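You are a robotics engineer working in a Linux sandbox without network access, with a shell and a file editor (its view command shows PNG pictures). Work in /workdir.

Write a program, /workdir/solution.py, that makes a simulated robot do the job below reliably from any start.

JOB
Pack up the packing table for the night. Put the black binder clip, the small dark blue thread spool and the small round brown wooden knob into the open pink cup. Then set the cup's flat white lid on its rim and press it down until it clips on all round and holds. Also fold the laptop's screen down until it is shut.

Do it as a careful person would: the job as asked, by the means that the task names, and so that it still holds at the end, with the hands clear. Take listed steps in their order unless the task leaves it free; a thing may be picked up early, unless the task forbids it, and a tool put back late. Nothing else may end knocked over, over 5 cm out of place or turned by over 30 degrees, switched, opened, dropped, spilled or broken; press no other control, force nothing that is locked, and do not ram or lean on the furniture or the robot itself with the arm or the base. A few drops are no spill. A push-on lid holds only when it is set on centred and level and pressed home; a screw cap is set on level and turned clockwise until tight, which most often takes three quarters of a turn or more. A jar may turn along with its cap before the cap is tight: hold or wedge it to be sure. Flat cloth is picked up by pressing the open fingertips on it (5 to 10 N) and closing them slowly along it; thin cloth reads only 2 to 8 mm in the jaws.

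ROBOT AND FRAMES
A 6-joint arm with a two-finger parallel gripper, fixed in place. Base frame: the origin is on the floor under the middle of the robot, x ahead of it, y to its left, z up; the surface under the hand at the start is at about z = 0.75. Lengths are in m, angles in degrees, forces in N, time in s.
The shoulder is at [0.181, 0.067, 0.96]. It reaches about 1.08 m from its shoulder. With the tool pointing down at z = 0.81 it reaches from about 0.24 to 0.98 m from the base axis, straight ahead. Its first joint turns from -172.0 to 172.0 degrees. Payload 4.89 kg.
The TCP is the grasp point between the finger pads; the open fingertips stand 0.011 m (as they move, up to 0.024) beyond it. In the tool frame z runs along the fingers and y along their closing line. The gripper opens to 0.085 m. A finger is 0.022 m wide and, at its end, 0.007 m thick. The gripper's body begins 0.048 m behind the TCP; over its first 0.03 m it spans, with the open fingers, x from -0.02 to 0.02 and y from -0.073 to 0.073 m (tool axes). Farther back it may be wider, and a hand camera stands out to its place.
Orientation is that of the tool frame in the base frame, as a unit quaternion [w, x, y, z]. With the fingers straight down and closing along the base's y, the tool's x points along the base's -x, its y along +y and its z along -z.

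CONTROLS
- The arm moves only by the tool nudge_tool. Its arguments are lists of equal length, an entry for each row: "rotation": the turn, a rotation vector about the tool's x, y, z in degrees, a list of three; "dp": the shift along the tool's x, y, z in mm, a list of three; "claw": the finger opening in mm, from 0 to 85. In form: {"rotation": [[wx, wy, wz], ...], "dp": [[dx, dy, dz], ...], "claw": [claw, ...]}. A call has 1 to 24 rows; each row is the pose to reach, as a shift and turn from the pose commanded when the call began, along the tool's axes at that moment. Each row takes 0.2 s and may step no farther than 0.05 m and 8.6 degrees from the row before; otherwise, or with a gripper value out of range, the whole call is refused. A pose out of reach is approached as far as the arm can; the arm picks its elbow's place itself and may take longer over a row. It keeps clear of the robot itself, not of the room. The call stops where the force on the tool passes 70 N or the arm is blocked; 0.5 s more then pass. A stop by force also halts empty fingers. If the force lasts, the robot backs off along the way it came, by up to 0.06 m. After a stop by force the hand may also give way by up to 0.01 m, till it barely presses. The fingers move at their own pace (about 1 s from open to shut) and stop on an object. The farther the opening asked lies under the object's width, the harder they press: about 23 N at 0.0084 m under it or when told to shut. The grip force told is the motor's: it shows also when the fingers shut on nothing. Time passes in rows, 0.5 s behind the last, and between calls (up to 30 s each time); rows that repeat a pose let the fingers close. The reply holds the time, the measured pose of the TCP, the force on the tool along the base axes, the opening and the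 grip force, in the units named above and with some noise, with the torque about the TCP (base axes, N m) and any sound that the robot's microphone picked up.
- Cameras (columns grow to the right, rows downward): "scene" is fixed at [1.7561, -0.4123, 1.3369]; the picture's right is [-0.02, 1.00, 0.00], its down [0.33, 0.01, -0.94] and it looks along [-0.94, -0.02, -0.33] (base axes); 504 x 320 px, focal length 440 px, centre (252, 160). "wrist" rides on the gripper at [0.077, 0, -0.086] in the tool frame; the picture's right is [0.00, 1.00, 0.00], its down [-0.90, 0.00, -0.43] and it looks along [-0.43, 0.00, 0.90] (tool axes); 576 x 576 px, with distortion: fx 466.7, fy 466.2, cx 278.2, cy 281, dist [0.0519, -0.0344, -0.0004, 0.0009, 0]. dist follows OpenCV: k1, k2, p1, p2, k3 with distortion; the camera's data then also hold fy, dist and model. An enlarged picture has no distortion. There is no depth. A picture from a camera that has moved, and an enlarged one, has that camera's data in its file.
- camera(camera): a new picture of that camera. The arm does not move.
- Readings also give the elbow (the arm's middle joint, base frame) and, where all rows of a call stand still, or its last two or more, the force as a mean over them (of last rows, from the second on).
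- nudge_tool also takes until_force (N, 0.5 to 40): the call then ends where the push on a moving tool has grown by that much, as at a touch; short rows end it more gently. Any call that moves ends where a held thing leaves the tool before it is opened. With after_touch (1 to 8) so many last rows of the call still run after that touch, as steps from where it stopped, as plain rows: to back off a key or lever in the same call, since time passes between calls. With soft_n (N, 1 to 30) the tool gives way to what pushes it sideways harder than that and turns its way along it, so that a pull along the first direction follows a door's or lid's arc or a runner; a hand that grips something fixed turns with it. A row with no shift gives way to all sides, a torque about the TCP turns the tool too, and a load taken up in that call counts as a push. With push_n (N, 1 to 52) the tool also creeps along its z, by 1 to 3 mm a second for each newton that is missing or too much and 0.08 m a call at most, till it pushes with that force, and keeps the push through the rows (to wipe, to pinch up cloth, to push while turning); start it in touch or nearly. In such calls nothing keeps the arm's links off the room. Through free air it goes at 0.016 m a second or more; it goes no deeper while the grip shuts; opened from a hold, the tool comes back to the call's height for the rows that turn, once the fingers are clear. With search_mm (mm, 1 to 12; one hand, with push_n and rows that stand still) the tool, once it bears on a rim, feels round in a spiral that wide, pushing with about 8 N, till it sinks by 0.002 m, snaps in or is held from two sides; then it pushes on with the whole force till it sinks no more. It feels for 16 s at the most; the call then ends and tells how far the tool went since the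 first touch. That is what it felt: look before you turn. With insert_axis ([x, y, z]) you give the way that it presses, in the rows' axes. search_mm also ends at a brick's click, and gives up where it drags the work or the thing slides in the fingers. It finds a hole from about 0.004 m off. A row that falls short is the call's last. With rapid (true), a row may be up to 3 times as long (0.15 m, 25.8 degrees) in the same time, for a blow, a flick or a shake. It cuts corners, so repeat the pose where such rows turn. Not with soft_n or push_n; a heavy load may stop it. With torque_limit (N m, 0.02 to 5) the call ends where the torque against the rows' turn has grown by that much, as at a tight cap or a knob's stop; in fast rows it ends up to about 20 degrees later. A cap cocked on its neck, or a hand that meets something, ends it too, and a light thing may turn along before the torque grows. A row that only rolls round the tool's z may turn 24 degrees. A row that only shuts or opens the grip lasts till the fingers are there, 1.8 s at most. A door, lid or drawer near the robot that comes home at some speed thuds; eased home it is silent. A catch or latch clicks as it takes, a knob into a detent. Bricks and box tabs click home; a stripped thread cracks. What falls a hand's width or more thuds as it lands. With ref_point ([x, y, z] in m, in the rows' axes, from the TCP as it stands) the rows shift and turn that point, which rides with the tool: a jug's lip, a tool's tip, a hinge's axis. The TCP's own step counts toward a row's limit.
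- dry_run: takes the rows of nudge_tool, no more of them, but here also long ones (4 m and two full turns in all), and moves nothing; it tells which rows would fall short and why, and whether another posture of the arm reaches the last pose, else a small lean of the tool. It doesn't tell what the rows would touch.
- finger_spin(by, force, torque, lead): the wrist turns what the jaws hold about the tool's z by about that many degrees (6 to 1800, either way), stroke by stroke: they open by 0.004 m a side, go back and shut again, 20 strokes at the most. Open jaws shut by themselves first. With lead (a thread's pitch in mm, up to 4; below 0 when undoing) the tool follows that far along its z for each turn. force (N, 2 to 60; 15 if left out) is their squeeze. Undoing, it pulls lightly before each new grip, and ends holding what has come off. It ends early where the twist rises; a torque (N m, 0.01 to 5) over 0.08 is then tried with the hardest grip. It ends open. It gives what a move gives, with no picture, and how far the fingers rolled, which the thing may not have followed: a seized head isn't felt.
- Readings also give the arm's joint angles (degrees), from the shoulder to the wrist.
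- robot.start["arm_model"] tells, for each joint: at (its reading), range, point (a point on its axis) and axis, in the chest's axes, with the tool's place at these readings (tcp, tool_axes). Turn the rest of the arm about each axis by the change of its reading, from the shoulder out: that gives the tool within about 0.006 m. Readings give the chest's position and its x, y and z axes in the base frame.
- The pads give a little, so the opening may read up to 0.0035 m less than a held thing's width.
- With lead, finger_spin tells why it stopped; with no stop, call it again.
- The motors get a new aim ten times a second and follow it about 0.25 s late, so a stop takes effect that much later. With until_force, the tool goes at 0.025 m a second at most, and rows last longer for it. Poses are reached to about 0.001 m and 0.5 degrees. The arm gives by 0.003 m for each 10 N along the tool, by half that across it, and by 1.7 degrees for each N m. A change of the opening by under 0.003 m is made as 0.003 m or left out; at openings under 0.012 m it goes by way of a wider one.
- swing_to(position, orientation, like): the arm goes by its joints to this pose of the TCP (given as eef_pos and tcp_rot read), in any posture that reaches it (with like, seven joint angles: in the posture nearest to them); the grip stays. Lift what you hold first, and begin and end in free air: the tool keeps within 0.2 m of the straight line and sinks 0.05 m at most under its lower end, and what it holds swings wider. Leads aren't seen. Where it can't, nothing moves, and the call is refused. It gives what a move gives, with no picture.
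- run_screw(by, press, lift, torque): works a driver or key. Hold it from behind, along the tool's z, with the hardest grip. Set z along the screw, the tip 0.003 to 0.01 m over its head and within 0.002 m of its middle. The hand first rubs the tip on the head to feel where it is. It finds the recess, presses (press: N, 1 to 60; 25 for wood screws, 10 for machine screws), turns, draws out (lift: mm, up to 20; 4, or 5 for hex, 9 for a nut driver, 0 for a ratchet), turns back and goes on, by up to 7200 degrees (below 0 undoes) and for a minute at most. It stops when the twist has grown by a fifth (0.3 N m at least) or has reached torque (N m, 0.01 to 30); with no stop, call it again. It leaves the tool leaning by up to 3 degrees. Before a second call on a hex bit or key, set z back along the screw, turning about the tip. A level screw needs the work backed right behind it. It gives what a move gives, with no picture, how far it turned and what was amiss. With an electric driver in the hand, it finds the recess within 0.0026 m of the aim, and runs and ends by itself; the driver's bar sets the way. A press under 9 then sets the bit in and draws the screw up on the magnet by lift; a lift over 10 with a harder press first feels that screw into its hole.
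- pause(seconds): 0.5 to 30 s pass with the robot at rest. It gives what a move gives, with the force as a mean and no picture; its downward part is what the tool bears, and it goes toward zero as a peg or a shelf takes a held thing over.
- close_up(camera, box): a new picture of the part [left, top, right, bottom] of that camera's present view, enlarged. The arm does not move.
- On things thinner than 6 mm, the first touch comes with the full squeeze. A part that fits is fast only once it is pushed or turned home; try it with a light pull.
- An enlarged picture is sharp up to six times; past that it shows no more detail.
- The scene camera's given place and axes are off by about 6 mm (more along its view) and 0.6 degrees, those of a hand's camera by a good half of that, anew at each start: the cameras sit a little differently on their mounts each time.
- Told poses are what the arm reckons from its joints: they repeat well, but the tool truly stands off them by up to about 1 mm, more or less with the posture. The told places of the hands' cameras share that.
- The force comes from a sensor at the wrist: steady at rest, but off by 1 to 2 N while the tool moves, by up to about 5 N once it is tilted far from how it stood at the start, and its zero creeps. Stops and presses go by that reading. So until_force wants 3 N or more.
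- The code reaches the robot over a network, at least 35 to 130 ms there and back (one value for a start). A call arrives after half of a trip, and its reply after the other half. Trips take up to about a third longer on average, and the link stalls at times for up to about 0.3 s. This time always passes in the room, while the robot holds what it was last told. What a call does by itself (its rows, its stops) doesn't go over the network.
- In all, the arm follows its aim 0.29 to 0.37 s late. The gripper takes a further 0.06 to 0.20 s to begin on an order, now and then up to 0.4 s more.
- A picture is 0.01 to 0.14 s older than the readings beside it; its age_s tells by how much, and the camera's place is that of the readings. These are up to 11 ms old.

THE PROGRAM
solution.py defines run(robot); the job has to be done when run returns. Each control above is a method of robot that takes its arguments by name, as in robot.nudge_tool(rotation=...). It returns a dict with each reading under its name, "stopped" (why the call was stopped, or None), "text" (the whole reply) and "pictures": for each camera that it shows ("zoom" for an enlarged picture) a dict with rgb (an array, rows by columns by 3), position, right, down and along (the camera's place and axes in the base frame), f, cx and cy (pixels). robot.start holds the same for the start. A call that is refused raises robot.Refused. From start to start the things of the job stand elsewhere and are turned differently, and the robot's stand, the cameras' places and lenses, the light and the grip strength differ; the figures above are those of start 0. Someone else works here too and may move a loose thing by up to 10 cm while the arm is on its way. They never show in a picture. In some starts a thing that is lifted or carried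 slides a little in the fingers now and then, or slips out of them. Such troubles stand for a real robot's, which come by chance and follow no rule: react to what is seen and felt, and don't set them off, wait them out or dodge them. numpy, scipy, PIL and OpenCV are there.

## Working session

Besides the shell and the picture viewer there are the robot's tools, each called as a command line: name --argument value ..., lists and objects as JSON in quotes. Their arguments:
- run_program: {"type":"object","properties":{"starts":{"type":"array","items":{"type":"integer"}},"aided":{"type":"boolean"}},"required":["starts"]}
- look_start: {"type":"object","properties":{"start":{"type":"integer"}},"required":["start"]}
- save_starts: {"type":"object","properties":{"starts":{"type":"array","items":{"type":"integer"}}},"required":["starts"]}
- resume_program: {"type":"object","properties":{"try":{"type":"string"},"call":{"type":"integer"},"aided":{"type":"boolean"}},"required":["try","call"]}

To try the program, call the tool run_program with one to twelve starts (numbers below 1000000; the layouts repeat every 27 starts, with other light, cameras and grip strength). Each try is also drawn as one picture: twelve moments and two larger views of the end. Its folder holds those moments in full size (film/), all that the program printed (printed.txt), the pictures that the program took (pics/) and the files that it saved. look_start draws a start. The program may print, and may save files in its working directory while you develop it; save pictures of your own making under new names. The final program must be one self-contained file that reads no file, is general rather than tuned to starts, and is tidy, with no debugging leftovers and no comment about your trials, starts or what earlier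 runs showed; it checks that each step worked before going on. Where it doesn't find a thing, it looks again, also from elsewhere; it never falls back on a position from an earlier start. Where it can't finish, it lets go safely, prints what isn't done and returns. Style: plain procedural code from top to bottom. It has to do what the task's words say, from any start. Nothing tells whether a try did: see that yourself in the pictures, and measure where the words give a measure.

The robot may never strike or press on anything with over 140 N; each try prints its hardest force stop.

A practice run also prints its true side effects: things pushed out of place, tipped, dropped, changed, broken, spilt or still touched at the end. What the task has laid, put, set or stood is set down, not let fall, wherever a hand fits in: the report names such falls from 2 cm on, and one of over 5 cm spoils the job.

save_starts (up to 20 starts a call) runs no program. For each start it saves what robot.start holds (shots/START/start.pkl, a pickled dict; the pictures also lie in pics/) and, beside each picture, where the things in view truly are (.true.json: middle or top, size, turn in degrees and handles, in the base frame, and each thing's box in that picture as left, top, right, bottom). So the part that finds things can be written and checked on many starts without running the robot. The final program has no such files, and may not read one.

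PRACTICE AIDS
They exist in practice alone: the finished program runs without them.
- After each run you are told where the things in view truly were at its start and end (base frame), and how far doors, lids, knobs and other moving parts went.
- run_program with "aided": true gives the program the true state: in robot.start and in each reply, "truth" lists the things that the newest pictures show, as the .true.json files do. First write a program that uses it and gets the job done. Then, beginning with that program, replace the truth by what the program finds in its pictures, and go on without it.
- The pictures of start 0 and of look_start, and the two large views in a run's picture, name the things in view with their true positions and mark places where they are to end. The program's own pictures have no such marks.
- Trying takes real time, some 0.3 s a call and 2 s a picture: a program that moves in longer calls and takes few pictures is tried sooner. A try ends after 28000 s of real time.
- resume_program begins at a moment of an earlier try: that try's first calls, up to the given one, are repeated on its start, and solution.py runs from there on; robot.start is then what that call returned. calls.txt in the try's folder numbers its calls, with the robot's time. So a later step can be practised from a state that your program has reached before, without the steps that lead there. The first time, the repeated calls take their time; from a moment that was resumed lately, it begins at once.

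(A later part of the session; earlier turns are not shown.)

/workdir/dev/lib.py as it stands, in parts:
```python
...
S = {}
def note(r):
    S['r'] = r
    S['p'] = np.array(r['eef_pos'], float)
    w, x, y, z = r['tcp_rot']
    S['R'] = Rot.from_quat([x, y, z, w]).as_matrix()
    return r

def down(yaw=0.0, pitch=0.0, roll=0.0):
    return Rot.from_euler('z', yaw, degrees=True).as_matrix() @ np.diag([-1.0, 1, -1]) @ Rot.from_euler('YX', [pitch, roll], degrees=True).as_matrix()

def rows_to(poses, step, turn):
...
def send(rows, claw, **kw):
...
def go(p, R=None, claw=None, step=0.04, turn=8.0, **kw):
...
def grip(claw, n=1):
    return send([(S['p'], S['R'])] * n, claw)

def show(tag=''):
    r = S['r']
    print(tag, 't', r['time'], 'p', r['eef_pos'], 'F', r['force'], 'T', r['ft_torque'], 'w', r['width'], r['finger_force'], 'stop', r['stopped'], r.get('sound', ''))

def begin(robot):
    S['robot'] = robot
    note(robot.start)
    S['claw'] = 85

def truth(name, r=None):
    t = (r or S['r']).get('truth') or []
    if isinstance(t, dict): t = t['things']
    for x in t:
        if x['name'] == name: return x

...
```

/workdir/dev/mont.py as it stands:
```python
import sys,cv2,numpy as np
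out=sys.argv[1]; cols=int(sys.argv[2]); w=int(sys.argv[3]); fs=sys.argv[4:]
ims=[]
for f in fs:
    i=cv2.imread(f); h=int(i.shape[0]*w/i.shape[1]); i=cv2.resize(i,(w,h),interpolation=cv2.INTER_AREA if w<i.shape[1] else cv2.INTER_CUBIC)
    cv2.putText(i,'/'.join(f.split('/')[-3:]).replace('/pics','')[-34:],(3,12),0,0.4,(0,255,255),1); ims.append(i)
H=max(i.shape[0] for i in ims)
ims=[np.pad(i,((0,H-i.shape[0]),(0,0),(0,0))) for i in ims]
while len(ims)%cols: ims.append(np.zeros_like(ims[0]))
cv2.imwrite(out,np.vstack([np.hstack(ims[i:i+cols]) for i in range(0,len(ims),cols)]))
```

```bash
cd /workdir && cat > dev/e4.py <<'E'
def lidnow():
    r = S['robot'].camera(camera='wrist')
    t = truth('lid', r); S['lid']=t
    return np.array(t['centre'])
def drag(c, to, R):
    go(np.r_[c[:2],0.80], R, 50); grip(50)
    go(np.r_[c[:2],0.785], R)
    go(np.r_[c[:2],0.77], R, step=0.002, until_force=4)
    send(rows_to([(np.r_[to[:2],S['p'][2]],R)],0.01,8),50,push_n=6)
    go(S['p']+[0,0,0.03], R, 85)
def run(robot):
    begin(robot)
    home = np.array([0.42,-0.62,0.755])
    R = down(0)
    go([0.36,-0.62,1.0], R, 85)
    c = lidnow(); print(c)
    for yaw in range(-24,25,3):
        tipz=0.7645; w=0
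        R = down(yaw); d = -R[:,0]
        go(np.r_[(c-0.040*d)[:2],0.80], R, 85)
        go(np.r_[(c-0.040*d)[:2],tipz], R)
        go(np.r_[(c-0.032*d)[:2],tipz], R, step=0.002)
        w0=S['r']['width']
        grip(w); r=S['r']
        if r['width']>0.08:
            go(S['p']+[0,0,0.03], R, step=0.01); robot.pause(seconds=3); r2=note(robot.pause(seconds=0.5))
            c=lidnow()
            print('yaw',yaw,'HELD',w0,r['width'],r['finger_force'],'after',r2['width'],r2['finger_force'],'off %.4f'%((c-S['p'])@d),S['lid']['centre'],S['lid']['yaw'],S['lid']['tilt'])
            go(S['p']-[0,0,0.03], R, step=0.01)
        else:
            c=lidnow(); print('yaw',yaw,'slip',w0,r['width'],S['lid']['centre'],S['lid']['yaw'])
        grip(85)
        go(S['p']+[0,0,0.04], R, step=0.02)
        c=lidnow()
        if np.linalg.norm(c-home)>0.015:
            drag(c,home,R); c=lidnow(); print('   dragged',c)
E
cat dev/lib.py dev/e4.py > solution.py
```

```text
(no output)
```

run_program --starts '[0]' --aided true

```text
start 0: the program ran to its end; ended at 322 s after 249 calls; force stops 0; side effects: none; picture: runs/005_start0/film.png
truly, at the start (base frame, m): binder clip middle [0.376, -0.229, 0.758], turned -110.0 degrees; dessert cup middle [0.513, -0.846, 0.785], turned 92.0 degrees; thread spool middle [0.485, -0.159, 0.765], turned 65.0 degrees; drawer knob middle [0.52, -0.728, 0.762], turned 84.0 degrees; laptop lid middle [0.557, -0.437, 0.853], turned to 128.0 degrees (shut 0.0, open 135.0)
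truly, at the end (base frame, m): binder clip middle [0.376, -0.229, 0.758], turned -110.0 degrees; dessert cup middle [0.513, -0.846, 0.785], turned 92.0 degrees; thread spool middle [0.485, -0.159, 0.765], turned 65.0 degrees; drawer knob middle [0.52, -0.728, 0.762], turned 84.0 degrees; laptop lid middle [0.557, -0.437, 0.853], turned to 128.0 degrees (shut 0.0, open 135.0); lid middle [0.425, -0.618, 0.755], turned -150.0 degrees; crumpled tissue middle [0.672, -0.735, 0.77], turned -160.0 degrees; snack wrapper middle [0.69, -0.852, 0.775], turned -180.0 degrees; bag of keys middle [0.4, -1.001, 0.79], turned 180.0 degrees; bits tray middle [0.4, -1.0, 0.775], turned -180.0 degrees; laptop middle [0.73, -0.4, 0.757], turned 102.0 degrees; paper tray middle [0.63, -0.99, 0.787], turned -180.0 degrees
truly, parts that move: laptop lid turns from 0 (shut) to 135 (open) degrees: 128 at the start, 128 to 128 on the way, 128 at the end
[ 0.42  -0.68   0.755]
yaw -24 slip 0.0853 0.0 [0.447, -0.692, 0.755] 179.0
   dragged [ 0.421 -0.634  0.755]
yaw -21 slip 0.0853 0.0 [0.447, -0.645, 0.755] -180.0
   dragged [ 0.423 -0.623  0.755]
yaw -18 slip 0.0853 0.0 [0.45, -0.633, 0.755] -177.0
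   dragged [ 0.422 -0.621  0.755]
yaw -15 slip 0.0853 0.0 [0.45, -0.628, 0.755] -172.0
   dragged [ 0.426 -0.622  0.755]
yaw -12 slip 0.0853 0.0 [0.454, -0.629, 0.755] -172.0
   dragged [ 0.425 -0.622  0.755]
yaw -9 HELD 0.0853 0.0853 23.1 after 0.0 18.6 off 0.0547 [0.448, -0.619, 0.755] -147.0 0
   dragged [ 0.425 -0.619  0.755]
yaw -6 slip 0.0853 0.0 [0.453, -0.622, 0.755] -146.0
   dragged [ 0.422 -0.621  0.755]
yaw -3 HELD 0.0853 0.0848 23.2 after 0.0848 22.8 off 0.0345 [0.425, -0.621, 0.785] -146.0 0
yaw 0 HELD 0.0853 0.0844 22.3 after 0.0844 21.7 off 0.0342 [0.427, -0.62, 0.784] -146.0 0
yaw 3 HELD 0.0853 0.0853 23.0 after 0.0853 22.2 off 0.0335 [0.429, -0.62, 0.784] -147.0 0
yaw 6 slip 0.0853 0.0027 [0.457, -0.617, 0.755] -146.0
   dragged [ 0.426 -0.62   0.755]
yaw 9 slip 0.0853 0.0048 [0.454, -0.615, 0.755] -143.0
   dragged [ 0.425 -0.62   0.755]
yaw 12 slip 0.0853 0.0 [0.454, -0.615, 0.755] -146.0
   dragged [ 0.424 -0.62   0.755]
yaw 15 slip 0.0853 0.0423 [0.448, -0.614, 0.755] -145.0
   dragged [ 0.424 -0.619  0.755]
yaw 18 slip 0.0853 0.0 [0.45, -0.611, 0.755] -146.0
   dragged [ 0.424 -0.619  0.755]
yaw 21 HELD 0.0853 0.0853 22.4 after 0.0853 23.1 off 0.0341 [0.426, -0.617, 0.784] -146.0 1
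yaw 24 slip 0.0853 0.0 [0.45, -0.604, 0.755] -151.0
   dragged [ 0.425 -0.618  0.755]
```

```bash
cd /workdir && cat >> dev/lib.py <<'E'

def arm_span(p, R):
    w2 = np.array(p) - 0.242 * R[:, 2] - [0.06, 0, 0.96]
    q1 = np.arctan2(w2[1], w2[0]) - np.arcsin(0.134 / np.hypot(*w2[:2]))
    n = np.array([-np.sin(q1), np.cos(q1), 0])
    u = np.cross(R[:, 2], n); u /= np.linalg.norm(u)
    w1 = w2 - 0.1 * u
    return np.linalg.norm(w1 - (w1 @ n) * n), np.degrees(q1)

def tipz(w):
    return 0.011 + np.sqrt(0.0575**2 - (0.037 - (0.0853 - w) / 2)**2) - 0.044

def fine(p, R, n=3):
    go(p, R)
    for i in range(n):
        if np.linalg.norm(S['p'] - p) < 0.0003: break
        go(p, R)

def state(*names):
    r = S['robot'].camera(camera='wrist')
    out = []
    for n in names:
        t = truth(n, r); out.append(t)
        print('    ', n, t and (t['centre'], t.get('yaw'), t.get('tilt'), t.get('foot_top_z'), t.get('now')))
    return out

def sounds():
    t = S['r']['text']
    return [l for l in t.split('\n') if 'sound' in l or 'click' in l or 'hear' in l]
E
cat > dev/e5.py <<'E'
def run(robot):
    begin(robot)
    cup = np.array(truth('dessert cup')['centre'])
    yaw=-56.25
    R = down(yaw)
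    go([0.36,-0.60,1.05], R, 85)
    c = np.array(state('lid')[0]['centre'])
    for lean in (15, 8):
        R = down(yaw, -lean); d = -down(yaw)[:,0]
        corner = R @ [-0.011,0,0.011]
        def tcp(off, h): return np.r_[(c-off*d)[:2], 0.75+h+0.022*np.sin(np.radians(lean))] - corner
        go(tcp(0.030,0.05), R, 85)
        fine(tcp(0.030,0.0012), R)
        go(tcp(0.022,0.0012), R, step=0.002); show('in')
        grip(74); show('grip')
        go(S['p']+[0,0,0.03], R, step=0.01); note(robot.pause(seconds=3)); show('lift')
        t=state('lid')[0]
        print('in hand', S['R'].T@(np.array(t['centre'])-S['p']))
        if lean==15:
            go(S['p']-[0,0,0.03], R, step=0.01); grip(85); go(S['p']+[0,0,0.03]-0.005*d, R)
            c = np.array(state('lid')[0]['centre'])
    off = np.array(t['centre'])-S['p']
    go(S['p']+[0,0,0.07], R, step=0.01)
    tgt = np.r_[cup[:2],0.819+0.0047]-off
    print('span',arm_span(tgt+[0,0,0.015],R))
    go(tgt+[0,0,0.015], R, step=0.02); fine(tgt+[0,0,0.004], R); show('over'); print(S['r']['joint angles'])
    state('lid','dessert cup')
    for i in range(8):
        go(S['p']-[0,0,0.0015],R); show('down'); 
        if S['r']['force'][2]>3: break
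    state('lid','dessert cup')
    grip(85); show('open')
    state('lid','dessert cup')
    go(S['p']-0.01*d,R); go(S['p']+[0,0,0.05],R)
    state('lid','dessert cup')
    R=down(yaw,-16)
    tip = R@[0.011,0,0.0242]
    go(np.r_[cup[:2],0.85]-tip,R,0)
    go(np.r_[cup[:2],0.81]-tip,R,step=0.002,until_force=4); show('touch'); print((S['p']+tip))
    for i in range(10):
        send([(S['p']-[0,0,0.0015],S['R'])],0); show('press'); print(sounds())
        if S['r']['force'][2]>52: break
    print(S['r']['text'])
    go(S['p']+[0,0,0.05],R)
    state('lid','dessert cup')
    robot.close_up(camera='scene', box=[365,190,425,245])
E
cat dev/lib.py dev/e5.py > solution.py
```

```text
(no output)
```

run_program --starts '[4]' --aided true

```text
start 4: the program ran to its end; ended at 65 s after 60 calls; force stops 0; side effects: none; picture: runs/006_start4/film.png
truly, at the start (base frame, m): binder clip middle [0.484, -0.171, 0.758], turned 46.0 degrees; dessert cup middle [0.557, -0.838, 0.785], turned 92.0 degrees; thread spool middle [0.367, -0.462, 0.765], turned -61.0 degrees; drawer knob middle [0.538, -0.715, 0.762], turned -150.0 degrees; laptop lid middle [0.557, -0.487, 0.853], turned to 128.0 degrees (shut 0.0, open 135.0)
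truly, at the end (base frame, m): binder clip middle [0.484, -0.171, 0.758], turned 46.0 degrees; dessert cup middle [0.556, -0.838, 0.785], turned 92.0 degrees; thread spool middle [0.367, -0.462, 0.765], turned -61.0 degrees; drawer knob middle [0.538, -0.715, 0.762], turned -150.0 degrees; laptop lid middle [0.557, -0.487, 0.853], turned to 128.0 degrees (shut 0.0, open 135.0); crumpled tissue middle [0.672, -0.785, 0.77], turned -160.0 degrees; snack wrapper middle [0.69, -0.903, 0.775], turned 180.0 degrees; lid middle [0.416, -0.723, 0.755], turned -180.0 degrees; paper tray middle [0.63, -1.04, 0.787], turned 180.0 degrees; order pad middle [0.612, -1.085, 0.831], turned 180.0 degrees; order pad middle [0.642, -1.072, 0.806], turned 180.0 degrees; order pad middle [0.646, -1.099, 0.849], turned 180.0 degrees; bag of keys middle [0.4, -1.051, 0.79], turned 180.0 degrees; order pad middle [0.62, -1.112, 0.864], turned 180.0 degrees; bits tray middle [0.4, -1.05, 0.775], turned 180.0 degrees; paper cup middle [0.86, -0.78, 0.798], turned 180.0 degrees
truly, parts that move: laptop lid turns from 0 (shut) to 135 (open) degrees: 128 at the start, 128 to 128 on the way, 128 at the end
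one 
down t 44.1 p [0.5373, -0.8082, 0.8314] F [0.5, 1.4, 2.6] T [-0.17, 0.1, -0.04] w 0.0743 0.7 stop None 
down t 45.0 p [0.5373, -0.8085, 0.8315] F [0.5, 0.4, 4.8] T [-0.2, 0.12, -0.02] w 0.0747 1.3 stop None 
     lid ([0.416, -0.723, 0.755], -180.0, 0, [0.75, 0.759], None)
     dessert cup ([0.557, -0.838, 0.785], 92.0, 0, [0.75, 0.819], None)
open t 46.3 p [0.5377, -0.8081, 0.8293] F [0.3, 1.2, 0.4] T [-0.16, 0.04, -0.03] w 0.0851 0.1 stop None 
     lid ([0.416, -0.723, 0.755], -180.0, 0, [0.75, 0.759], None)
     dessert cup ([0.556, -0.838, 0.785], 92.0, 0, [0.75, 0.819], None)
     lid ([0.416, -0.723, 0.755], -180.0, 0, [0.75, 0.759], None)
     dessert cup ([0.556, -0.838, 0.785], 92.0, 0, [0.75, 0.819], None)
touch t 54.9 p [0.559, -0.8413, 0.837] F [0.3, 0.6, 1.3] T [-0.04, 0.07, -0.04] w 0.0 28.2 stop None 
[ 0.55683136 -0.8380544   0.81070546]
press t 55.7 p [0.5591, -0.8412, 0.8355] F [0.3, 0.7, 1.2] T [-0.07, 0.07, -0.04] w 0.0 28.4 stop None 
[]
press t 56.5 p [0.5592, -0.8412, 0.8334] F [0.0, 0.5, 1.3] T [-0.04, 0.01, -0.02] w 0.0 28.4 stop None 
[]
press t 57.4 p [0.5592, -0.8414, 0.8326] F [0.2, 0.8, 1.1] T [-0.09, 0.05, -0.03] w 0.0 28.6 stop None 
[]
press t 58.2 p [0.5591, -0.8414, 0.8302] F [0.2, 0.3, 1.1] T [-0.02, 0.06, -0.02] w 0.0 29.0 stop None 
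[]
press t 59.1 p [0.5593, -0.8413, 0.8293] F [0.5, 0.3, 1.0] T [-0.03, 0.08, -0.04] w 0.0 28.4 stop None 
[]
press t 59.9 p [0.5593, -0.8412, 0.8283] F [0.4, 0.2, 1.2] T [-0.03, 0.08, -0.03] w 0.0 28.5 stop None 
[]
press t 60.8 p [0.5592, -0.8413, 0.8261] F [0.6, 0.6, 1.4] T [-0.07, 0.12, -0.03] w 0.0 28.3 stop None 
[]
press t 61.6 p [0.5592, -0.8415, 0.825] F [0.2, 0.6, 1.6] T [-0.07, 0.06, -0.03] w 0.0 28.2 stop None 
[]
press t 62.5 p [0.5593, -0.8413, 0.8238] F [0.6, 0.5, 0.8] T [-0.08, 0.1, -0.04] w 0.0 28.5 stop None 
[]
press t 63.3 p [0.5592, -0.8412, 0.8218] F [0.3, 0.6, 1.0] T [-0.07, 0.06, -0.04] w 0.0 28.2 stop None 
[]
time: 63.3
eef_pos: [0.5592, -0.8412, 0.8218]
tcp_rot: [0.123, 0.467, 0.873, -0.064]
force: [0.3, 0.6, 1.0]
ft_torque: [-0.07, 0.06, -0.04]
width: 0.0
finger_force: 28.2
joint angles: [-68.0, 77.2, 0.0, 16.6, 109.5, 86.6, -11.3]
elbow: [0.222, -0.382, 1.0541]
joints allow a turn about the tool's z of: [180.0, -160.0]
chest position: [0.0001, 0.0001, 0.96]
chest axes: [[1.0, 0.0, 0.0], [0.0, 1.0, 0.0], [0.0, 0.0, 1.0]]
     lid ([0.416, -0.723, 0.755], -180.0, 0, [0.75, 0.759], None)
     dessert cup ([0.556, -0.838, 0.785], 92.0, 0, [0.75, 0.819], None)
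```

```bash
cd /workdir && head -24 runs/006_start4/printed.txt | cut -c1-170; ls runs/006_start4/pics | grep png | head
```

```text
     lid ([0.42, -0.73, 0.755], 180.0, 0, [0.75, 0.759], None)
in t 9.6 p [0.4, -0.7008, 0.7646] F [0.7, 0.5, 0.1] T [-0.09, 0.09, -0.06] w 0.0851 0.5 stop None 
grip t 10.9 p [0.4001, -0.7009, 0.7656] F [0.5, 0.5, 2.6] T [-0.11, -0.04, -0.07] w 0.0851 32.9 stop None 
lift t 15.9 p [0.4002, -0.7005, 0.7945] F [0.8, 0.7, 0.2] T [-0.09, 0.14, -0.04] w 0.0851 33.2 stop None 
     lid ([0.42, -0.731, 0.784], -180.0, 0, [0.779, 0.789], None)
in hand [-0.03245253 -0.0005227   0.01947048]
     lid ([0.42, -0.731, 0.755], -180.0, 0, [0.75, 0.759], None)
in t 25.9 p [0.4007, -0.7028, 0.7641] F [0.2, 0.8, 0.5] T [-0.11, 0.03, -0.02] w 0.0851 0.0 stop None 
grip t 27.1 p [0.4007, -0.7028, 0.7648] F [0.9, 0.6, 1.7] T [-0.13, 0.05, -0.04] w 0.0851 34.2 stop None 
lift t 32.1 p [0.4004, -0.7023, 0.7943] F [0.7, 0.3, -0.1] T [-0.05, 0.1, -0.03] w 0.0851 34.2 stop None 
     lid ([0.42, -0.732, 0.784], 180.0, 0, [0.779, 0.789], None)
in hand [-0.03370727 -0.00023312  0.01536572]
span (np.float64(0.8043530564096671), np.float64(-68.06499761827749))
over t 39.8 p [0.538, -0.808, 0.8377] F [0.2, 0.8, 0.7] T [-0.11, 0.03, -0.01] w 0.0743 0.1 stop None 
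[-68.1, 72.3, 0.0, 21.3, 101.5, 88.1, -11.7]
     lid ([0.416, -0.723, 0.755], -180.0, 0, [0.75, 0.759], None)
     dessert cup ([0.557, -0.838, 0.785], 92.0, 0, [0.75, 0.819], None)
down t 40.8 p [0.538, -0.8081, 0.837] F [0.3, 0.6, 1.1] T [-0.07, 0.04, -0.02] w 0.0743 0.1 stop None 
down t 41.6 p [0.5376, -0.8081, 0.8347] F [0.5, 0.8, 0.8] T [-0.12, 0.09, -0.02] w 0.0743 0.0 stop None 
down t 42.5 p [0.5378, -0.808, 0.8339] F [0.5, 0.6, 1.1] T [-0.08, 0.07, -0.04] w 0.0743 0.1 stop None 
down t 43.3 p [0.5378, -0.8082, 0.8321] F [0.2, 1.0, 1.8] T [-0.14, 0.06, -0.03] w 0.0743 0.3 stop None 
down t 44.1 p [0.5373, -0.8082, 0.8314] F [0.5, 1.4, 2.6] T [-0.17, 0.1, -0.04] w 0.0743 0.7 stop None 
down t 45.0 p [0.5373, -0.8085, 0.8315] F [0.5, 0.4, 4.8] T [-0.2, 0.12, -0.02] w 0.0747 1.3 stop None 
     lid ([0.416, -0.723, 0.755], -180.0, 0, [0.75, 0.759], None)
000_scene.png
000_wrist.png
002_wrist.png
015_wrist.png
019_wrist.png
032_wrist.png
040_wrist.png
048_wrist.png
050_wrist.png
054_wrist.png
```

```bash
cd /workdir && sed -n 24,36p runs/006_start4/calls.txt | cut -c1-260; python3 dev/mont.py m.png 3 480 runs/006_start4/pics/0{15,32,40}_wrist.png
```

```text
24 28.6 s nudge_tool
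25 32.1 s pause
26 32.2 s camera
27 33.9 s nudge_tool
28 36.4 s nudge_tool
29 37.2 s nudge_tool
30 38.1 s nudge_tool
31 38.9 s nudge_tool
32 39.8 s nudge_tool
33 39.9 s camera
34 40.8 s nudge_tool
35 41.6 s nudge_tool
36 42.5 s nudge_tool
```

View /workdir/m.png

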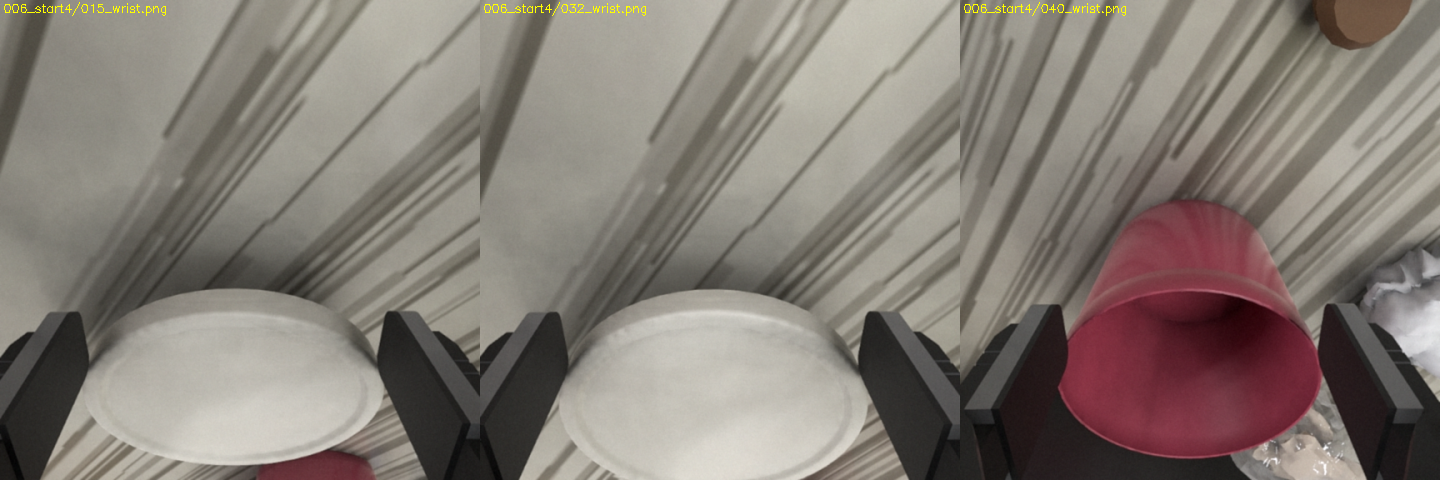

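```bash
cd /workdir && cat > dev/e6.py <<'E'
def run(robot):
    begin(robot)
    yaw=-56.25
    R = down(yaw)
    go([0.36,-0.60,1.05], R, 85)
    for lean in (8,8,15,0,8):
        c = np.array(state('lid')[0]['centre'])
        R = down(yaw, -lean); d = -down(yaw)[:,0]
        corner = R @ [-0.011,0,0.011]
        def tcp(off, h): return np.r_[(c-off*d)[:2], 0.75+h+0.022*np.sin(np.radians(lean))] - corner
        go(tcp(0.030,0.05), R, 85)
        fine(tcp(0.030,0.0012), R)
        go(tcp(0.022,0.0012), R, step=0.002)
        grip(76); show('grip %d'%lean)
        p0=S['p']
        for k in range(5):
            go(S['p']+[0,0,0.022], R, step=0.01)
            if S['r']['width']<0.08: show('lost'); print(S['r']['text'][:400]); break
        else:
            note(robot.pause(seconds=5)); show('up'); state('lid')
            go(p0+[0,0,0.001], R, step=0.02); show('back')
        grip(85); go(S['p']+[0,0,0.05]-0.005*d, R)
E
cat dev/lib.py dev/e6.py > solution.py
```

```text
(no output)
```

run_program --starts '[4,0]' --aided true

```text
start 4: the program ran to its end; ended at 112 s after 86 calls; force stops 0; side effects: none; picture: runs/007_start4/film.png
truly, at the start (base frame, m): binder clip middle [0.484, -0.171, 0.758], turned 46.0 degrees; dessert cup middle [0.557, -0.838, 0.785], turned 92.0 degrees; thread spool middle [0.367, -0.462, 0.765], turned -61.0 degrees; drawer knob middle [0.538, -0.715, 0.762], turned -150.0 degrees; laptop lid middle [0.557, -0.487, 0.853], turned to 128.0 degrees (shut 0.0, open 135.0)
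truly, at the end (base frame, m): binder clip middle [0.484, -0.171, 0.758], turned 46.0 degrees; dessert cup middle [0.557, -0.838, 0.785], turned 92.0 degrees; thread spool middle [0.367, -0.462, 0.765], turned -61.0 degrees; laptop lid middle [0.557, -0.487, 0.853], turned to 128.0 degrees (shut 0.0, open 135.0); lid middle [0.424, -0.743, 0.755], turned 180.0 degrees; crumpled tissue middle [0.672, -0.785, 0.77], turned -160.0 degrees; bag of keys middle [0.4, -1.051, 0.79], turned 180.0 degrees; bits tray middle [0.4, -1.05, 0.775], turned 180.0 degrees; snack wrapper middle [0.69, -0.903, 0.775], turned 180.0 degrees; paper tray middle [0.63, -1.04, 0.787], turned 180.0 degrees; laptop middle [0.73, -0.45, 0.757], turned 102.0 degrees; order pad middle [0.612, -1.085, 0.831], turned 180.0 degrees; order pad middle [0.642, -1.072, 0.806], turned 180.0 degrees
truly, parts that move: laptop lid turns from 0 (shut) to 135 (open) degrees: 128 at the start, 128 to 128 on the way, 128 at the end
)
grip 8 t 10.8 p [0.4001, -0.7014, 0.7644] F [0.9, 1.0, 0.4] T [-0.18, 0.14, -0.04] w 0.0851 35.3 stop None 
up t 22.6 p [0.3997, -0.7011, 0.8741] F [0.4, 0.5, 0.3] T [-0.09, 0.05, -0.03] w 0.0849 35.0 stop None 
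     lid ([0.419, -0.731, 0.864], -180.0, 0, [0.859, 0.869], None)
back t 24.5 p [0.4001, -0.7026, 0.7652] F [0.5, 0.4, 1.0] T [-0.06, 0.09, 0.0] w 0.0849 34.1 stop None 
     lid ([0.42, -0.733, 0.755], -180.0, 0, [0.75, 0.759], None)
grip 8 t 34.4 p [0.4004, -0.7046, 0.7635] F [0.0, 1.1, 1.1] T [-0.15, -0.01, -0.01] w 0.0851 34.7 stop None 
lost t 38.1 p [0.4004, -0.7045, 0.8293] F [0.4, 0.2, 0.4] T [-0.04, 0.05, -0.03] w 0.0741 0.1 stop stopped in row 3: the held thing left the tool; the commanded pose is now the measured one 
time: 38.1
eef_pos: [0.4004, -0.7045, 0.8293]
tcp_rot: [0.063, 0.471, 0.879, -0.036]
force: [0.4, 0.2, 0.4]
ft_torque: [-0.04, 0.05, -0.03]
width: 0.0741
finger_force: 0.1
joint angles: [-74.8, 45.2, 0.0, 76.2, 129.4, 87.6, -18.3]
elbow: [0.146, -0.289, 1.259]
joints allow a turn about the tool's z of: [190.0, -150.0]
chest position: [0.0001, 0.0001, 0.96]
chest axes: [[1.0, 0.0, 0.0], [0.0, 1.0, 
     lid ([0.421, -0.736, 0.755], -180.0, 0, [0.75, 0.759], None)
grip 15 t 47.8 p [0.402, -0.7067, 0.7653] F [1.3, 0.6, 1.6] T [-0.09, 0.08, -0.06] w 0.0849 26.9 stop None 
up t 59.6 p [0.402, -0.7065, 0.8743] F [-0.1, 0.8, 0.3] T [-0.12, 0.0, -0.03] w 0.0849 26.7 stop None 
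     lid ([0.422, -0.737, 0.864], -180.0, 0, [0.859, 0.869], None)
back t 61.6 p [0.4011, -0.7068, 0.7668] F [-0.1, 0.4, 1.2] T [-0.05, 0.0, -0.01] w 0.0849 26.8 stop None 
     lid ([0.422, -0.738, 0.755], -180.0, 0, [0.75, 0.759], None)
grip 0 t 71.6 p [0.4037, -0.711, 0.7627] F [-0.2, 0.5, 0.9] T [-0.07, -0.02, 0.02] w 0.0851 35.6 stop None 
up t 83.4 p [0.404, -0.7106, 0.8727] F [-0.4, 0.3, -0.3] T [-0.06, -0.09, -0.01] w 0.0851 34.7 stop None 
     lid ([0.423, -0.739, 0.865], -180.0, 0, [0.86, 0.869], None)
back t 85.4 p [0.4039, -0.7112, 0.7633] F [-0.5, -0.1, 0.7] T [0.03, -0.08, 0.02] w 0.0851 35.1 stop None 
     lid ([0.423, -0.74, 0.755], 180.0, 0, [0.75, 0.759], None)
grip 8 t 95.5 p [0.4038, -0.7121, 0.7647] F [0.7, 1.1, 2.9] T [-0.08, 0.0, 0.0] w 0.0851 34.9 stop None 
up t 107.2 p [0.4034, -0.7111, 0.874] F [0.6, 0.7, -0.2] T [-0.11, 0.06, -0.03] w 0.0851 34.3 stop None 
     lid ([0.423, -0.74, 0.864], 180.0, 0, [0.859, 0.869], None)
back t 109.2 p [0.404, -0.7133, 0.7664] F [-0.3, -0.1, 0.3] T [0.02, -0.05, 0.01] w 0.0851 34.9 stop None

start 0: the program ran to its end; ended at 65 s after 54 calls; force stops 0; side effects: none; picture: runs/007_start0/film.png
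truly, at the start (base frame, m): binder clip middle [0.376, -0.229, 0.758], turned -110.0 degrees; dessert cup middle [0.513, -0.846, 0.785], turned 92.0 degrees; thread spool middle [0.485, -0.159, 0.765], turned 65.0 degrees; drawer knob middle [0.52, -0.728, 0.762], turned 84.0 degrees; laptop lid middle [0.557, -0.437, 0.853], turned to 128.0 degrees (shut 0.0, open 135.0)
truly, at the end (base frame, m): binder clip middle [0.376, -0.229, 0.758], turned -110.0 degrees; dessert cup middle [0.513, -0.846, 0.785], turned 92.0 degrees; thread spool middle [0.485, -0.159, 0.765], turned 65.0 degrees; drawer knob middle [0.52, -0.728, 0.762], turned 84.0 degrees; laptop lid middle [0.557, -0.437, 0.853], turned to 128.0 degrees (shut 0.0, open 135.0); lid middle [0.45, -0.728, 0.755], turned 174.0 degrees; crumpled tissue middle [0.672, -0.735, 0.77], turned -160.0 degrees; bag of keys middle [0.4, -1.001, 0.79], turned 180.0 degrees; snack wrapper middle [0.69, -0.852, 0.775], turned -180.0 degrees; bits tray middle [0.4, -1.0, 0.775], turned -180.0 degrees; paper tray middle [0.63, -0.99, 0.787], turned -180.0 degrees; order pad middle [0.612, -1.035, 0.831], turned -180.0 degrees; order pad middle [0.642, -1.022, 0.806], turned -180.0 degrees; order pad middle [0.62, -1.062, 0.864], turned -180.0 degrees; order pad middle [0.646, -1.049, 0.849], turned -180.0 degrees; laptop middle [0.73, -0.4, 0.757], turned 102.0 degrees
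truly, parts that move: laptop lid turns from 0 (shut) to 135 (open) degrees: 128 at the start, 128 to 128 on the way, 128 at the end
7]
ft_torque: [-0.03, -0.01, -0.03]
width: 0.0765
finger_force: 0.1
joint angles: [-73.5, 44.8, 0.0, 84.7, 137.1, 87.7, -17.1]
elbow: [0.1519, -0.285, 1.2612]
joints allow a turn about the tool's z of: [190.0, -150.0]
chest position: [-0.0, 0.0002, 0.9601]
chest axes: [[1.0, 0.0, 0.0], [0.0, 1.
     lid ([0.431, -0.699, 0.755], 176.0, 0, [0.75, 0.759], None)
grip 15 t 37.6 p [0.4108, -0.6698, 0.7689] F [0.6, 0.2, 0.1] T [-0.07, 0.13, -0.06] w 0.0704 0.1 stop stopped in row 1: the held thing left the tool; the commanded pose is now the measured one 
lost t 38.9 p [0.4111, -0.6701, 0.7887] F [0.3, 0.2, -1.0] T [-0.05, 0.06, -0.05] w 0.0765 0.0 stop None 
time: 38.9
eef_pos: [0.4111, -0.6701, 0.7887]
tcp_rot: [0.117, 0.467, 0.874, -0.062]
force: [0.3, 0.2, -1.0]
ft_torque: [-0.05, 0.06, -0.05]
width: 0.0765
finger_force: 0.0
joint angles: [-74.1, 44.3, 0.0, 88.7, 147.5, 85.4, -17.3]
elbow: [0.1481, -0.2832, 1.2639]
joints allow a turn about the tool's z of: [190.0, -150.0]
chest position: [-0.0, 0.0002, 0.9601]
chest axes: [[1.0, 0.0, 0.0], [0.0, 1
     lid ([0.439, -0.71, 0.755], 173.0, 0, [0.75, 0.759], None)
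grip 0 t 49.5 p [0.4207, -0.6827, 0.7653] F [-0.3, 0.5, 5.2] T [0.05, 0.02, -0.02] w 0.0748 2.1 stop None 
lost t 51.4 p [0.4206, -0.6825, 0.7847] F [0.2, -0.3, -0.3] T [0.02, 0.04, 0.0] w 0.0765 0.1 stop None 
time: 51.4
eef_pos: [0.4206, -0.6825, 0.7847]
tcp_rot: [0.001, 0.47, 0.883, -0.002]
force: [0.2, -0.3, -0.3]
ft_torque: [0.02, 0.04, 0.0]
width: 0.0765
finger_force: 0.1
joint angles: [-72.1, 50.1, 0.0, 71.6, 121.9, 90.0, -16.1]
elbow: [0.167, -0.308, 1.233]
joints allow a turn about the tool's z of: [190.0, -160.0]
chest position: [-0.0, 0.0002, 0.9601]
chest axes: [[1.0, 0.0, 0.0], [0.0, 1.0, 0.
     lid ([0.444, -0.718, 0.755], 170.0, 0, [0.75, 0.759], None)
grip 8 t 61.7 p [0.4244, -0.6898, 0.767] F [0.0, -0.4, -0.3] T [0.07, 0.04, 0.02] w 0.076 0.0 stop stopped in row 1: the held thing left the tool; the commanded pose is now the measured one 
lost t 63.0 p [0.4244, -0.6898, 0.7895] F [0.3, 0.3, -1.0] T [-0.07, 0.06, -0.05] w 0.076 0.1 stop None 
time: 63.0
eef_pos: [0.4244, -0.6898, 0.7895]
tcp_rot: [0.063, 0.472, 0.879, -0.034]
force: [0.3, 0.3, -1.0]
ft_torque: [-0.07, 0.06, -0.05]
width: 0.076
finger_force: 0.1
joint angles: [-72.8, 48.1, 0.0, 77.6, 133.6, 87.7, -16.1]
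elbow: [0.1601, -0.3001, 1.244]
joints allow a turn about the tool's z of: [190.0, -150.0]
chest position: [-0.0, 0.0002, 0.9601]
chest axes: [[1.0, 0.0, 0.0], [0.0, 1.0
```

```bash
cd /workdir && grep -E "^(grip|lost|up|back|     lid)" runs/007_start0/printed.txt | cut -c1-190 | head -8; grep -E "^(grip|lost|up|back|     lid)" runs/007_start4/printed.txt | cut -c1-150 | head -2
```

```text
     lid ([0.42, -0.68, 0.755], 180.0, 0, [0.75, 0.759], None)
grip 8 t 12.3 p [0.4006, -0.6522, 0.7658] F [-0.2, 0.4, 4.6] T [0.06, 0.04, -0.02] w 0.0768 1.0 stop None 
lost t 13.7 p [0.4007, -0.6513, 0.7851] F [-0.4, 0.0, -0.9] T [-0.02, -0.02, -0.03] w 0.076 0.1 stop None 
     lid ([0.426, -0.69, 0.755], 179.0, 0, [0.75, 0.759], None)
grip 8 t 25.1 p [0.4062, -0.6622, 0.7658] F [-0.1, 0.8, 4.3] T [0.04, 0.08, -0.04] w 0.0768 1.3 stop None 
lost t 26.4 p [0.4062, -0.6618, 0.7854] F [-0.1, 0.0, -0.7] T [-0.03, -0.01, -0.03] w 0.0765 0.1 stop None 
     lid ([0.431, -0.699, 0.755], 176.0, 0, [0.75, 0.759], None)
grip 15 t 37.6 p [0.4108, -0.6698, 0.7689] F [0.6, 0.2, 0.1] T [-0.07, 0.13, -0.06] w 0.0704 0.1 stop stopped in row 1: the held thing left the tool; the commanded pose is now the measured o
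     lid ([0.42, -0.73, 0.755], 180.0, 0, [0.75, 0.759], None)
grip 8 t 10.8 p [0.4001, -0.7014, 0.7644] F [0.9, 1.0, 0.4] T [-0.18, 0.14, -0.04] w 0.0851 35.3 stop None 
```

```bash
cd /workdir && cat > dev/e7.py <<'E'
def proj(pic,p):
    v=np.array(p)-pic['position']; z=v@pic['along']
    return np.array([pic['cx']+pic['f']*(v@pic['right'])/z, pic['cy']+pic['f']*(v@pic['down'])/z])
def run(robot):
    begin(robot)
    sc=robot.start['pictures']['scene']
    p=np.array([0.36,-0.56,0.98])
    a=np.degrees(np.arctan2(*(p-sc['position'])[[1,0]]))
    out=[]
    for yaw,w in ((a,85),(a,30),(a-90,30)):
        go(p,down(yaw),w); grip(w)
        c=proj(sc,p+[0,0,0.08])
        r=robot.close_up(camera='scene',box=[int(c[0]-55),int(max(0,c[1]-55)),int(c[0]+55),int(c[1]+55)])
        out.append((r['pictures']['zoom'],S['p'],S['R'],S['r']['width']))
    pickle.dump(out,open('hand.pkl','wb'))
E
cat dev/lib.py dev/e7.py > solution.py
```

```text
(no output)
```

run_program --starts '[10]'

```text
start 10: the program ran to its end; ended at 10 s after 9 calls; force stops 0; side effects: none; picture: runs/008_start10/film.png
truly, at the start (base frame, m): binder clip middle [0.47, -0.113, 0.758], turned -150.0 degrees; dessert cup middle [0.585, -0.743, 0.785], turned -174.0 degrees; thread spool middle [0.532, -0.256, 0.765], turned -20.0 degrees; drawer knob middle [0.41, -0.725, 0.762], turned 57.0 degrees; laptop lid middle [0.607, -0.387, 0.853], turned to 128.0 degrees (shut 0.0, open 135.0)
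truly, at the end (base frame, m): binder clip middle [0.47, -0.113, 0.758], turned -150.0 degrees; dessert cup middle [0.585, -0.743, 0.785], turned -174.0 degrees; thread spool middle [0.532, -0.256, 0.765], turned -20.0 degrees; drawer knob middle [0.41, -0.725, 0.762], turned 57.0 degrees; laptop lid middle [0.607, -0.387, 0.853], turned to 128.0 degrees (shut 0.0, open 135.0); lid middle [0.47, -0.63, 0.755], turned 180.0 degrees; tape packet middle [0.01, -0.8, 0.947], turned 172.0 degrees; vest box middle [0.01, -0.798, 0.897], turned -179.0 degrees; label box middle [0.035, -0.798, 0.81], turned 179.0 degrees; crumpled tissue middle [0.722, -0.685, 0.77], turned -160.0 degrees; bag of keys middle [0.45, -0.951, 0.79], turned 180.0 degrees
truly, parts that move: laptop lid turns from 0 (shut) to 135 (open) degrees: 128 at the start, 128 to 128 on the way, 128 at the end
```

```bash
cd /workdir && f=$(find runs/008_start10 -name hand.pkl); python3 - <<E
import pickle,numpy as np,cv2
out=pickle.load(open("$f",'rb'))
ims=[]
for k,(pic,p,R,w) in enumerate(out):
    a=R[:,1] if k<2 else R[:,0]
    u,v=np.meshgrid(np.arange(-110,110,0.4),np.arange(-190,50,0.4))
    P=p+u[...,None]*1e-3*a+v[...,None]*1e-3*R[:,2]-pic['position']
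    z=P@pic['along']
    im=cv2.remap(pic['rgb'],(pic['cx']+pic['f']*(P@pic['right'])/z).astype('f4'),(pic['cy']+pic['f']*(P@pic['down'])/z).astype('f4'),1)[...,::-1]
    im=(255*(im/255.)**0.6).astype('u1').copy()
    for t in range(-100,101,20): cv2.line(im,(int((t+110)/.4),0),(int((t+110)/.4),600),(0,255,255) if t else (0,0,255),1)
    for t in range(-180,50,20): cv2.line(im,(0,int((t+190)/.4)),(600,int((t+190)/.4)),(0,255,255) if t else (0,0,255),1)
    ims.append(im); print(w)
cv2.imwrite('m.png',np.hstack(ims))
E
```

```text
0.0852
0.0304
0.0304
```

View /workdir/m.png

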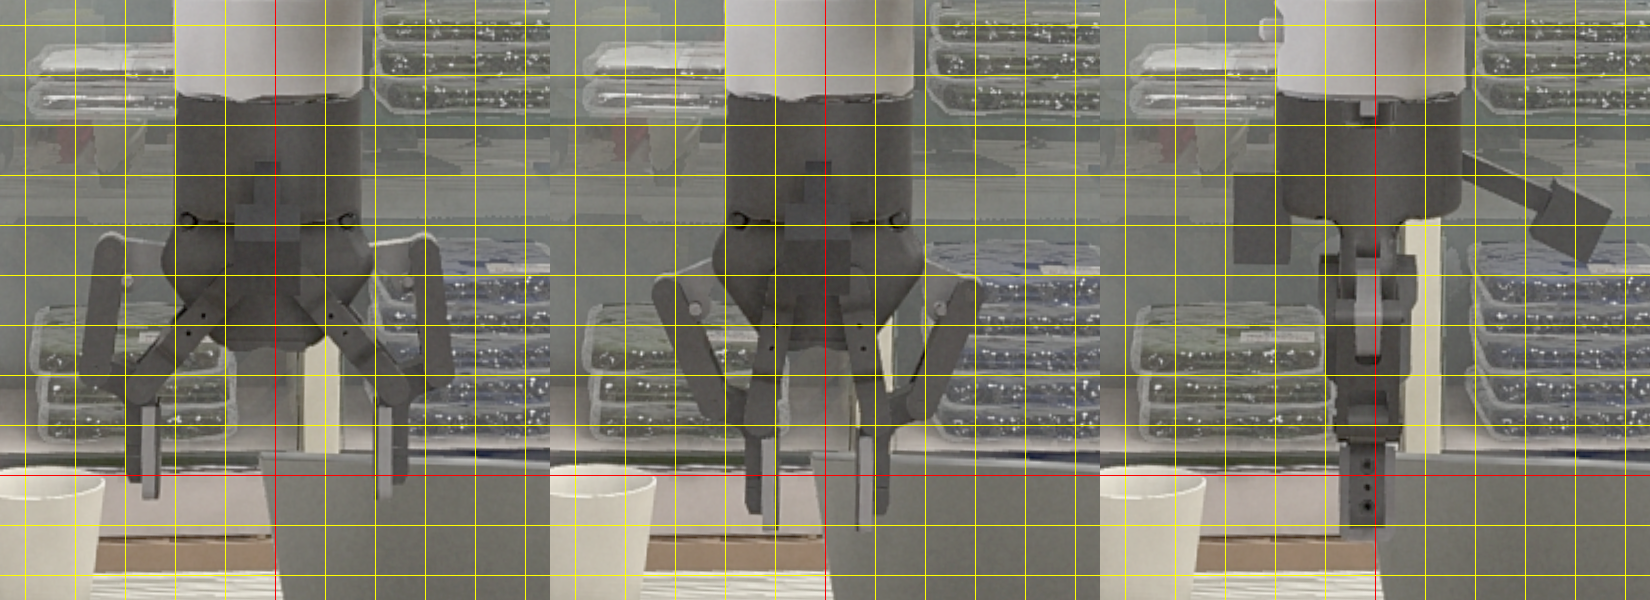

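```bash
cd /workdir && cat >> dev/lib.py <<'E'

def hand_points(w):
    tip, h = tipz(w), w / 2
    edge = [(h, tip), (h + .007, tip), (h + .0135, tip - .006), (h + .0135, tip - .036), (h + .031, tip - .043), (.068, -.075), (.068, -.095)]
    pts = []
    for a, b in zip(edge, edge[1:]):
        for t in np.linspace(0, 1, 4):
            y, z = np.array(a) * (1 - t) + np.array(b) * t
            pts += [(sx * .011, sy * y, z) for sx in (-1, 1) for sy in (-1, 1)]
    pts += [(sx * .02, y, z) for sx in (-1, 1) for y in (-.03, 0, .03) for z in (-.048, -.075)]
    for z in np.arange(-.1, -.31, -.025):
        r = .04 if z > -.19 else .06
        pts += [(r * np.cos(a), r * np.sin(a), z) for a in np.arange(0, 6.28, .52)]
    pts += [(x, y, z) for x in (-.057, .062, .097) for y in (-.015, .015) for z in (-.084, -.12)]
    return np.array(pts)

def true_gap(P, things, skip=()):
    g = 1.0
    for t in things:
        if t['name'] in skip: continue
        if t['name'] == 'laptop lid':
            o = np.array(t['pivot']); a = np.array(t['axis']); u = np.array(t['handles'][0]) - o; u /= np.linalg.norm(u)
            q = (P - o) @ np.array([a, u, np.cross(a, u)]).T - [0, .11, 0]
            g = min(g, np.linalg.norm(np.maximum(np.abs(q) - [.16, .11, .005], 0), axis=1).min())
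        elif t['name'] in ('dessert cup', 'drawer knob', 'thread spool', 'binder clip'):
            d = np.hypot(*(P[:, :2] - t['centre'][:2]).T) - max(t['size'][:2]) / 2
            g = min(g, np.hypot(np.maximum(d, 0), np.maximum(P[:, 2] - t['foot_top_z'][1], 0)).min())
    return g
E
cat > dev/e8.py <<'E'
def lidnow():
    r = S['robot'].camera(camera='wrist')
    t = truth('lid', r); S['lid']=t; S['things']=r['truth']
    return np.array(t['centre'])
def drag(c, to, R):
    go(np.r_[c[:2],0.81], R, 0)
    go(np.r_[c[:2],0.788], R)
    go(np.r_[c[:2],0.77], R, step=0.002, until_force=4)
    send(rows_to([(np.r_[to[:2],S['p'][2]],R)],0.01,8),0,push_n=6)
    go(np.r_[to[:2],0.87], R)
def run(robot):
    begin(robot)
    go([0.36,-0.62,1.05], down(0), 85)
    home = c = lidnow()
    out=''
    for lean,h,w in [(0,.0012,76),(8,.0012,76),(15,.0012,76),(0,.004,76),(0,.0012,0),(8,.0012,0),(0,.0012,80)]:
        best=None
        for k in range(-16,17):
            yaw=S['lid']['yaw']%22.5+11.25+22.5*k
            if not -160<yaw<40: continue
            R = down(yaw, -lean); d = -down(yaw)[:,0]
            corner = R @ [-0.011,0,0.011]
            g=min(true_gap(hand_points(.085)@R.T+np.r_[(c-off*d)[:2], 0.752]-corner, S['things']) for off in (.03,.018))
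            sc=min(g,.025)-abs(yaw+60)*1e-5
            if best is None or sc>best[0]: best=(sc,yaw)
        yaw=best[1]
        R = down(yaw, -lean); d = -down(yaw)[:,0]
        corner = R @ [-0.011,0,0.011]
        def tcp(off, h): return np.r_[(c-off*d)[:2], 0.75+h+0.022*np.sin(np.radians(lean))] - corner
        go(tcp(0.030,0.11), R, 85); go(tcp(0.030,0.01), R, 85)
        fine(tcp(0.030,h), R)
        go(tcp(0.019,h), R, step=0.002)
        grip(w); r=S['r']; p0=S['p']
        res='slip'
        if r['width']>0.08:
            go(p0+[0,0,0.025], R, step=0.01); r=note(robot.pause(seconds=3))
            res='HELD' if r['width']>0.08 else 'lost'
            go(p0, R, step=0.01)
        grip(85); go(S['p']+[0,0,0.11]-0.003*d, R)
        c=lidnow()
        print(lean,h,w,'yaw %.0f'%yaw,res,r['width'],r['finger_force'],'lidyaw',S['lid']['yaw'])
        if np.linalg.norm(c-home)>0.012:
            drag(c,home,down(yaw)); c=lidnow()
E
cat dev/lib.py dev/e8.py > solution.py
```

```text
(no output)
```

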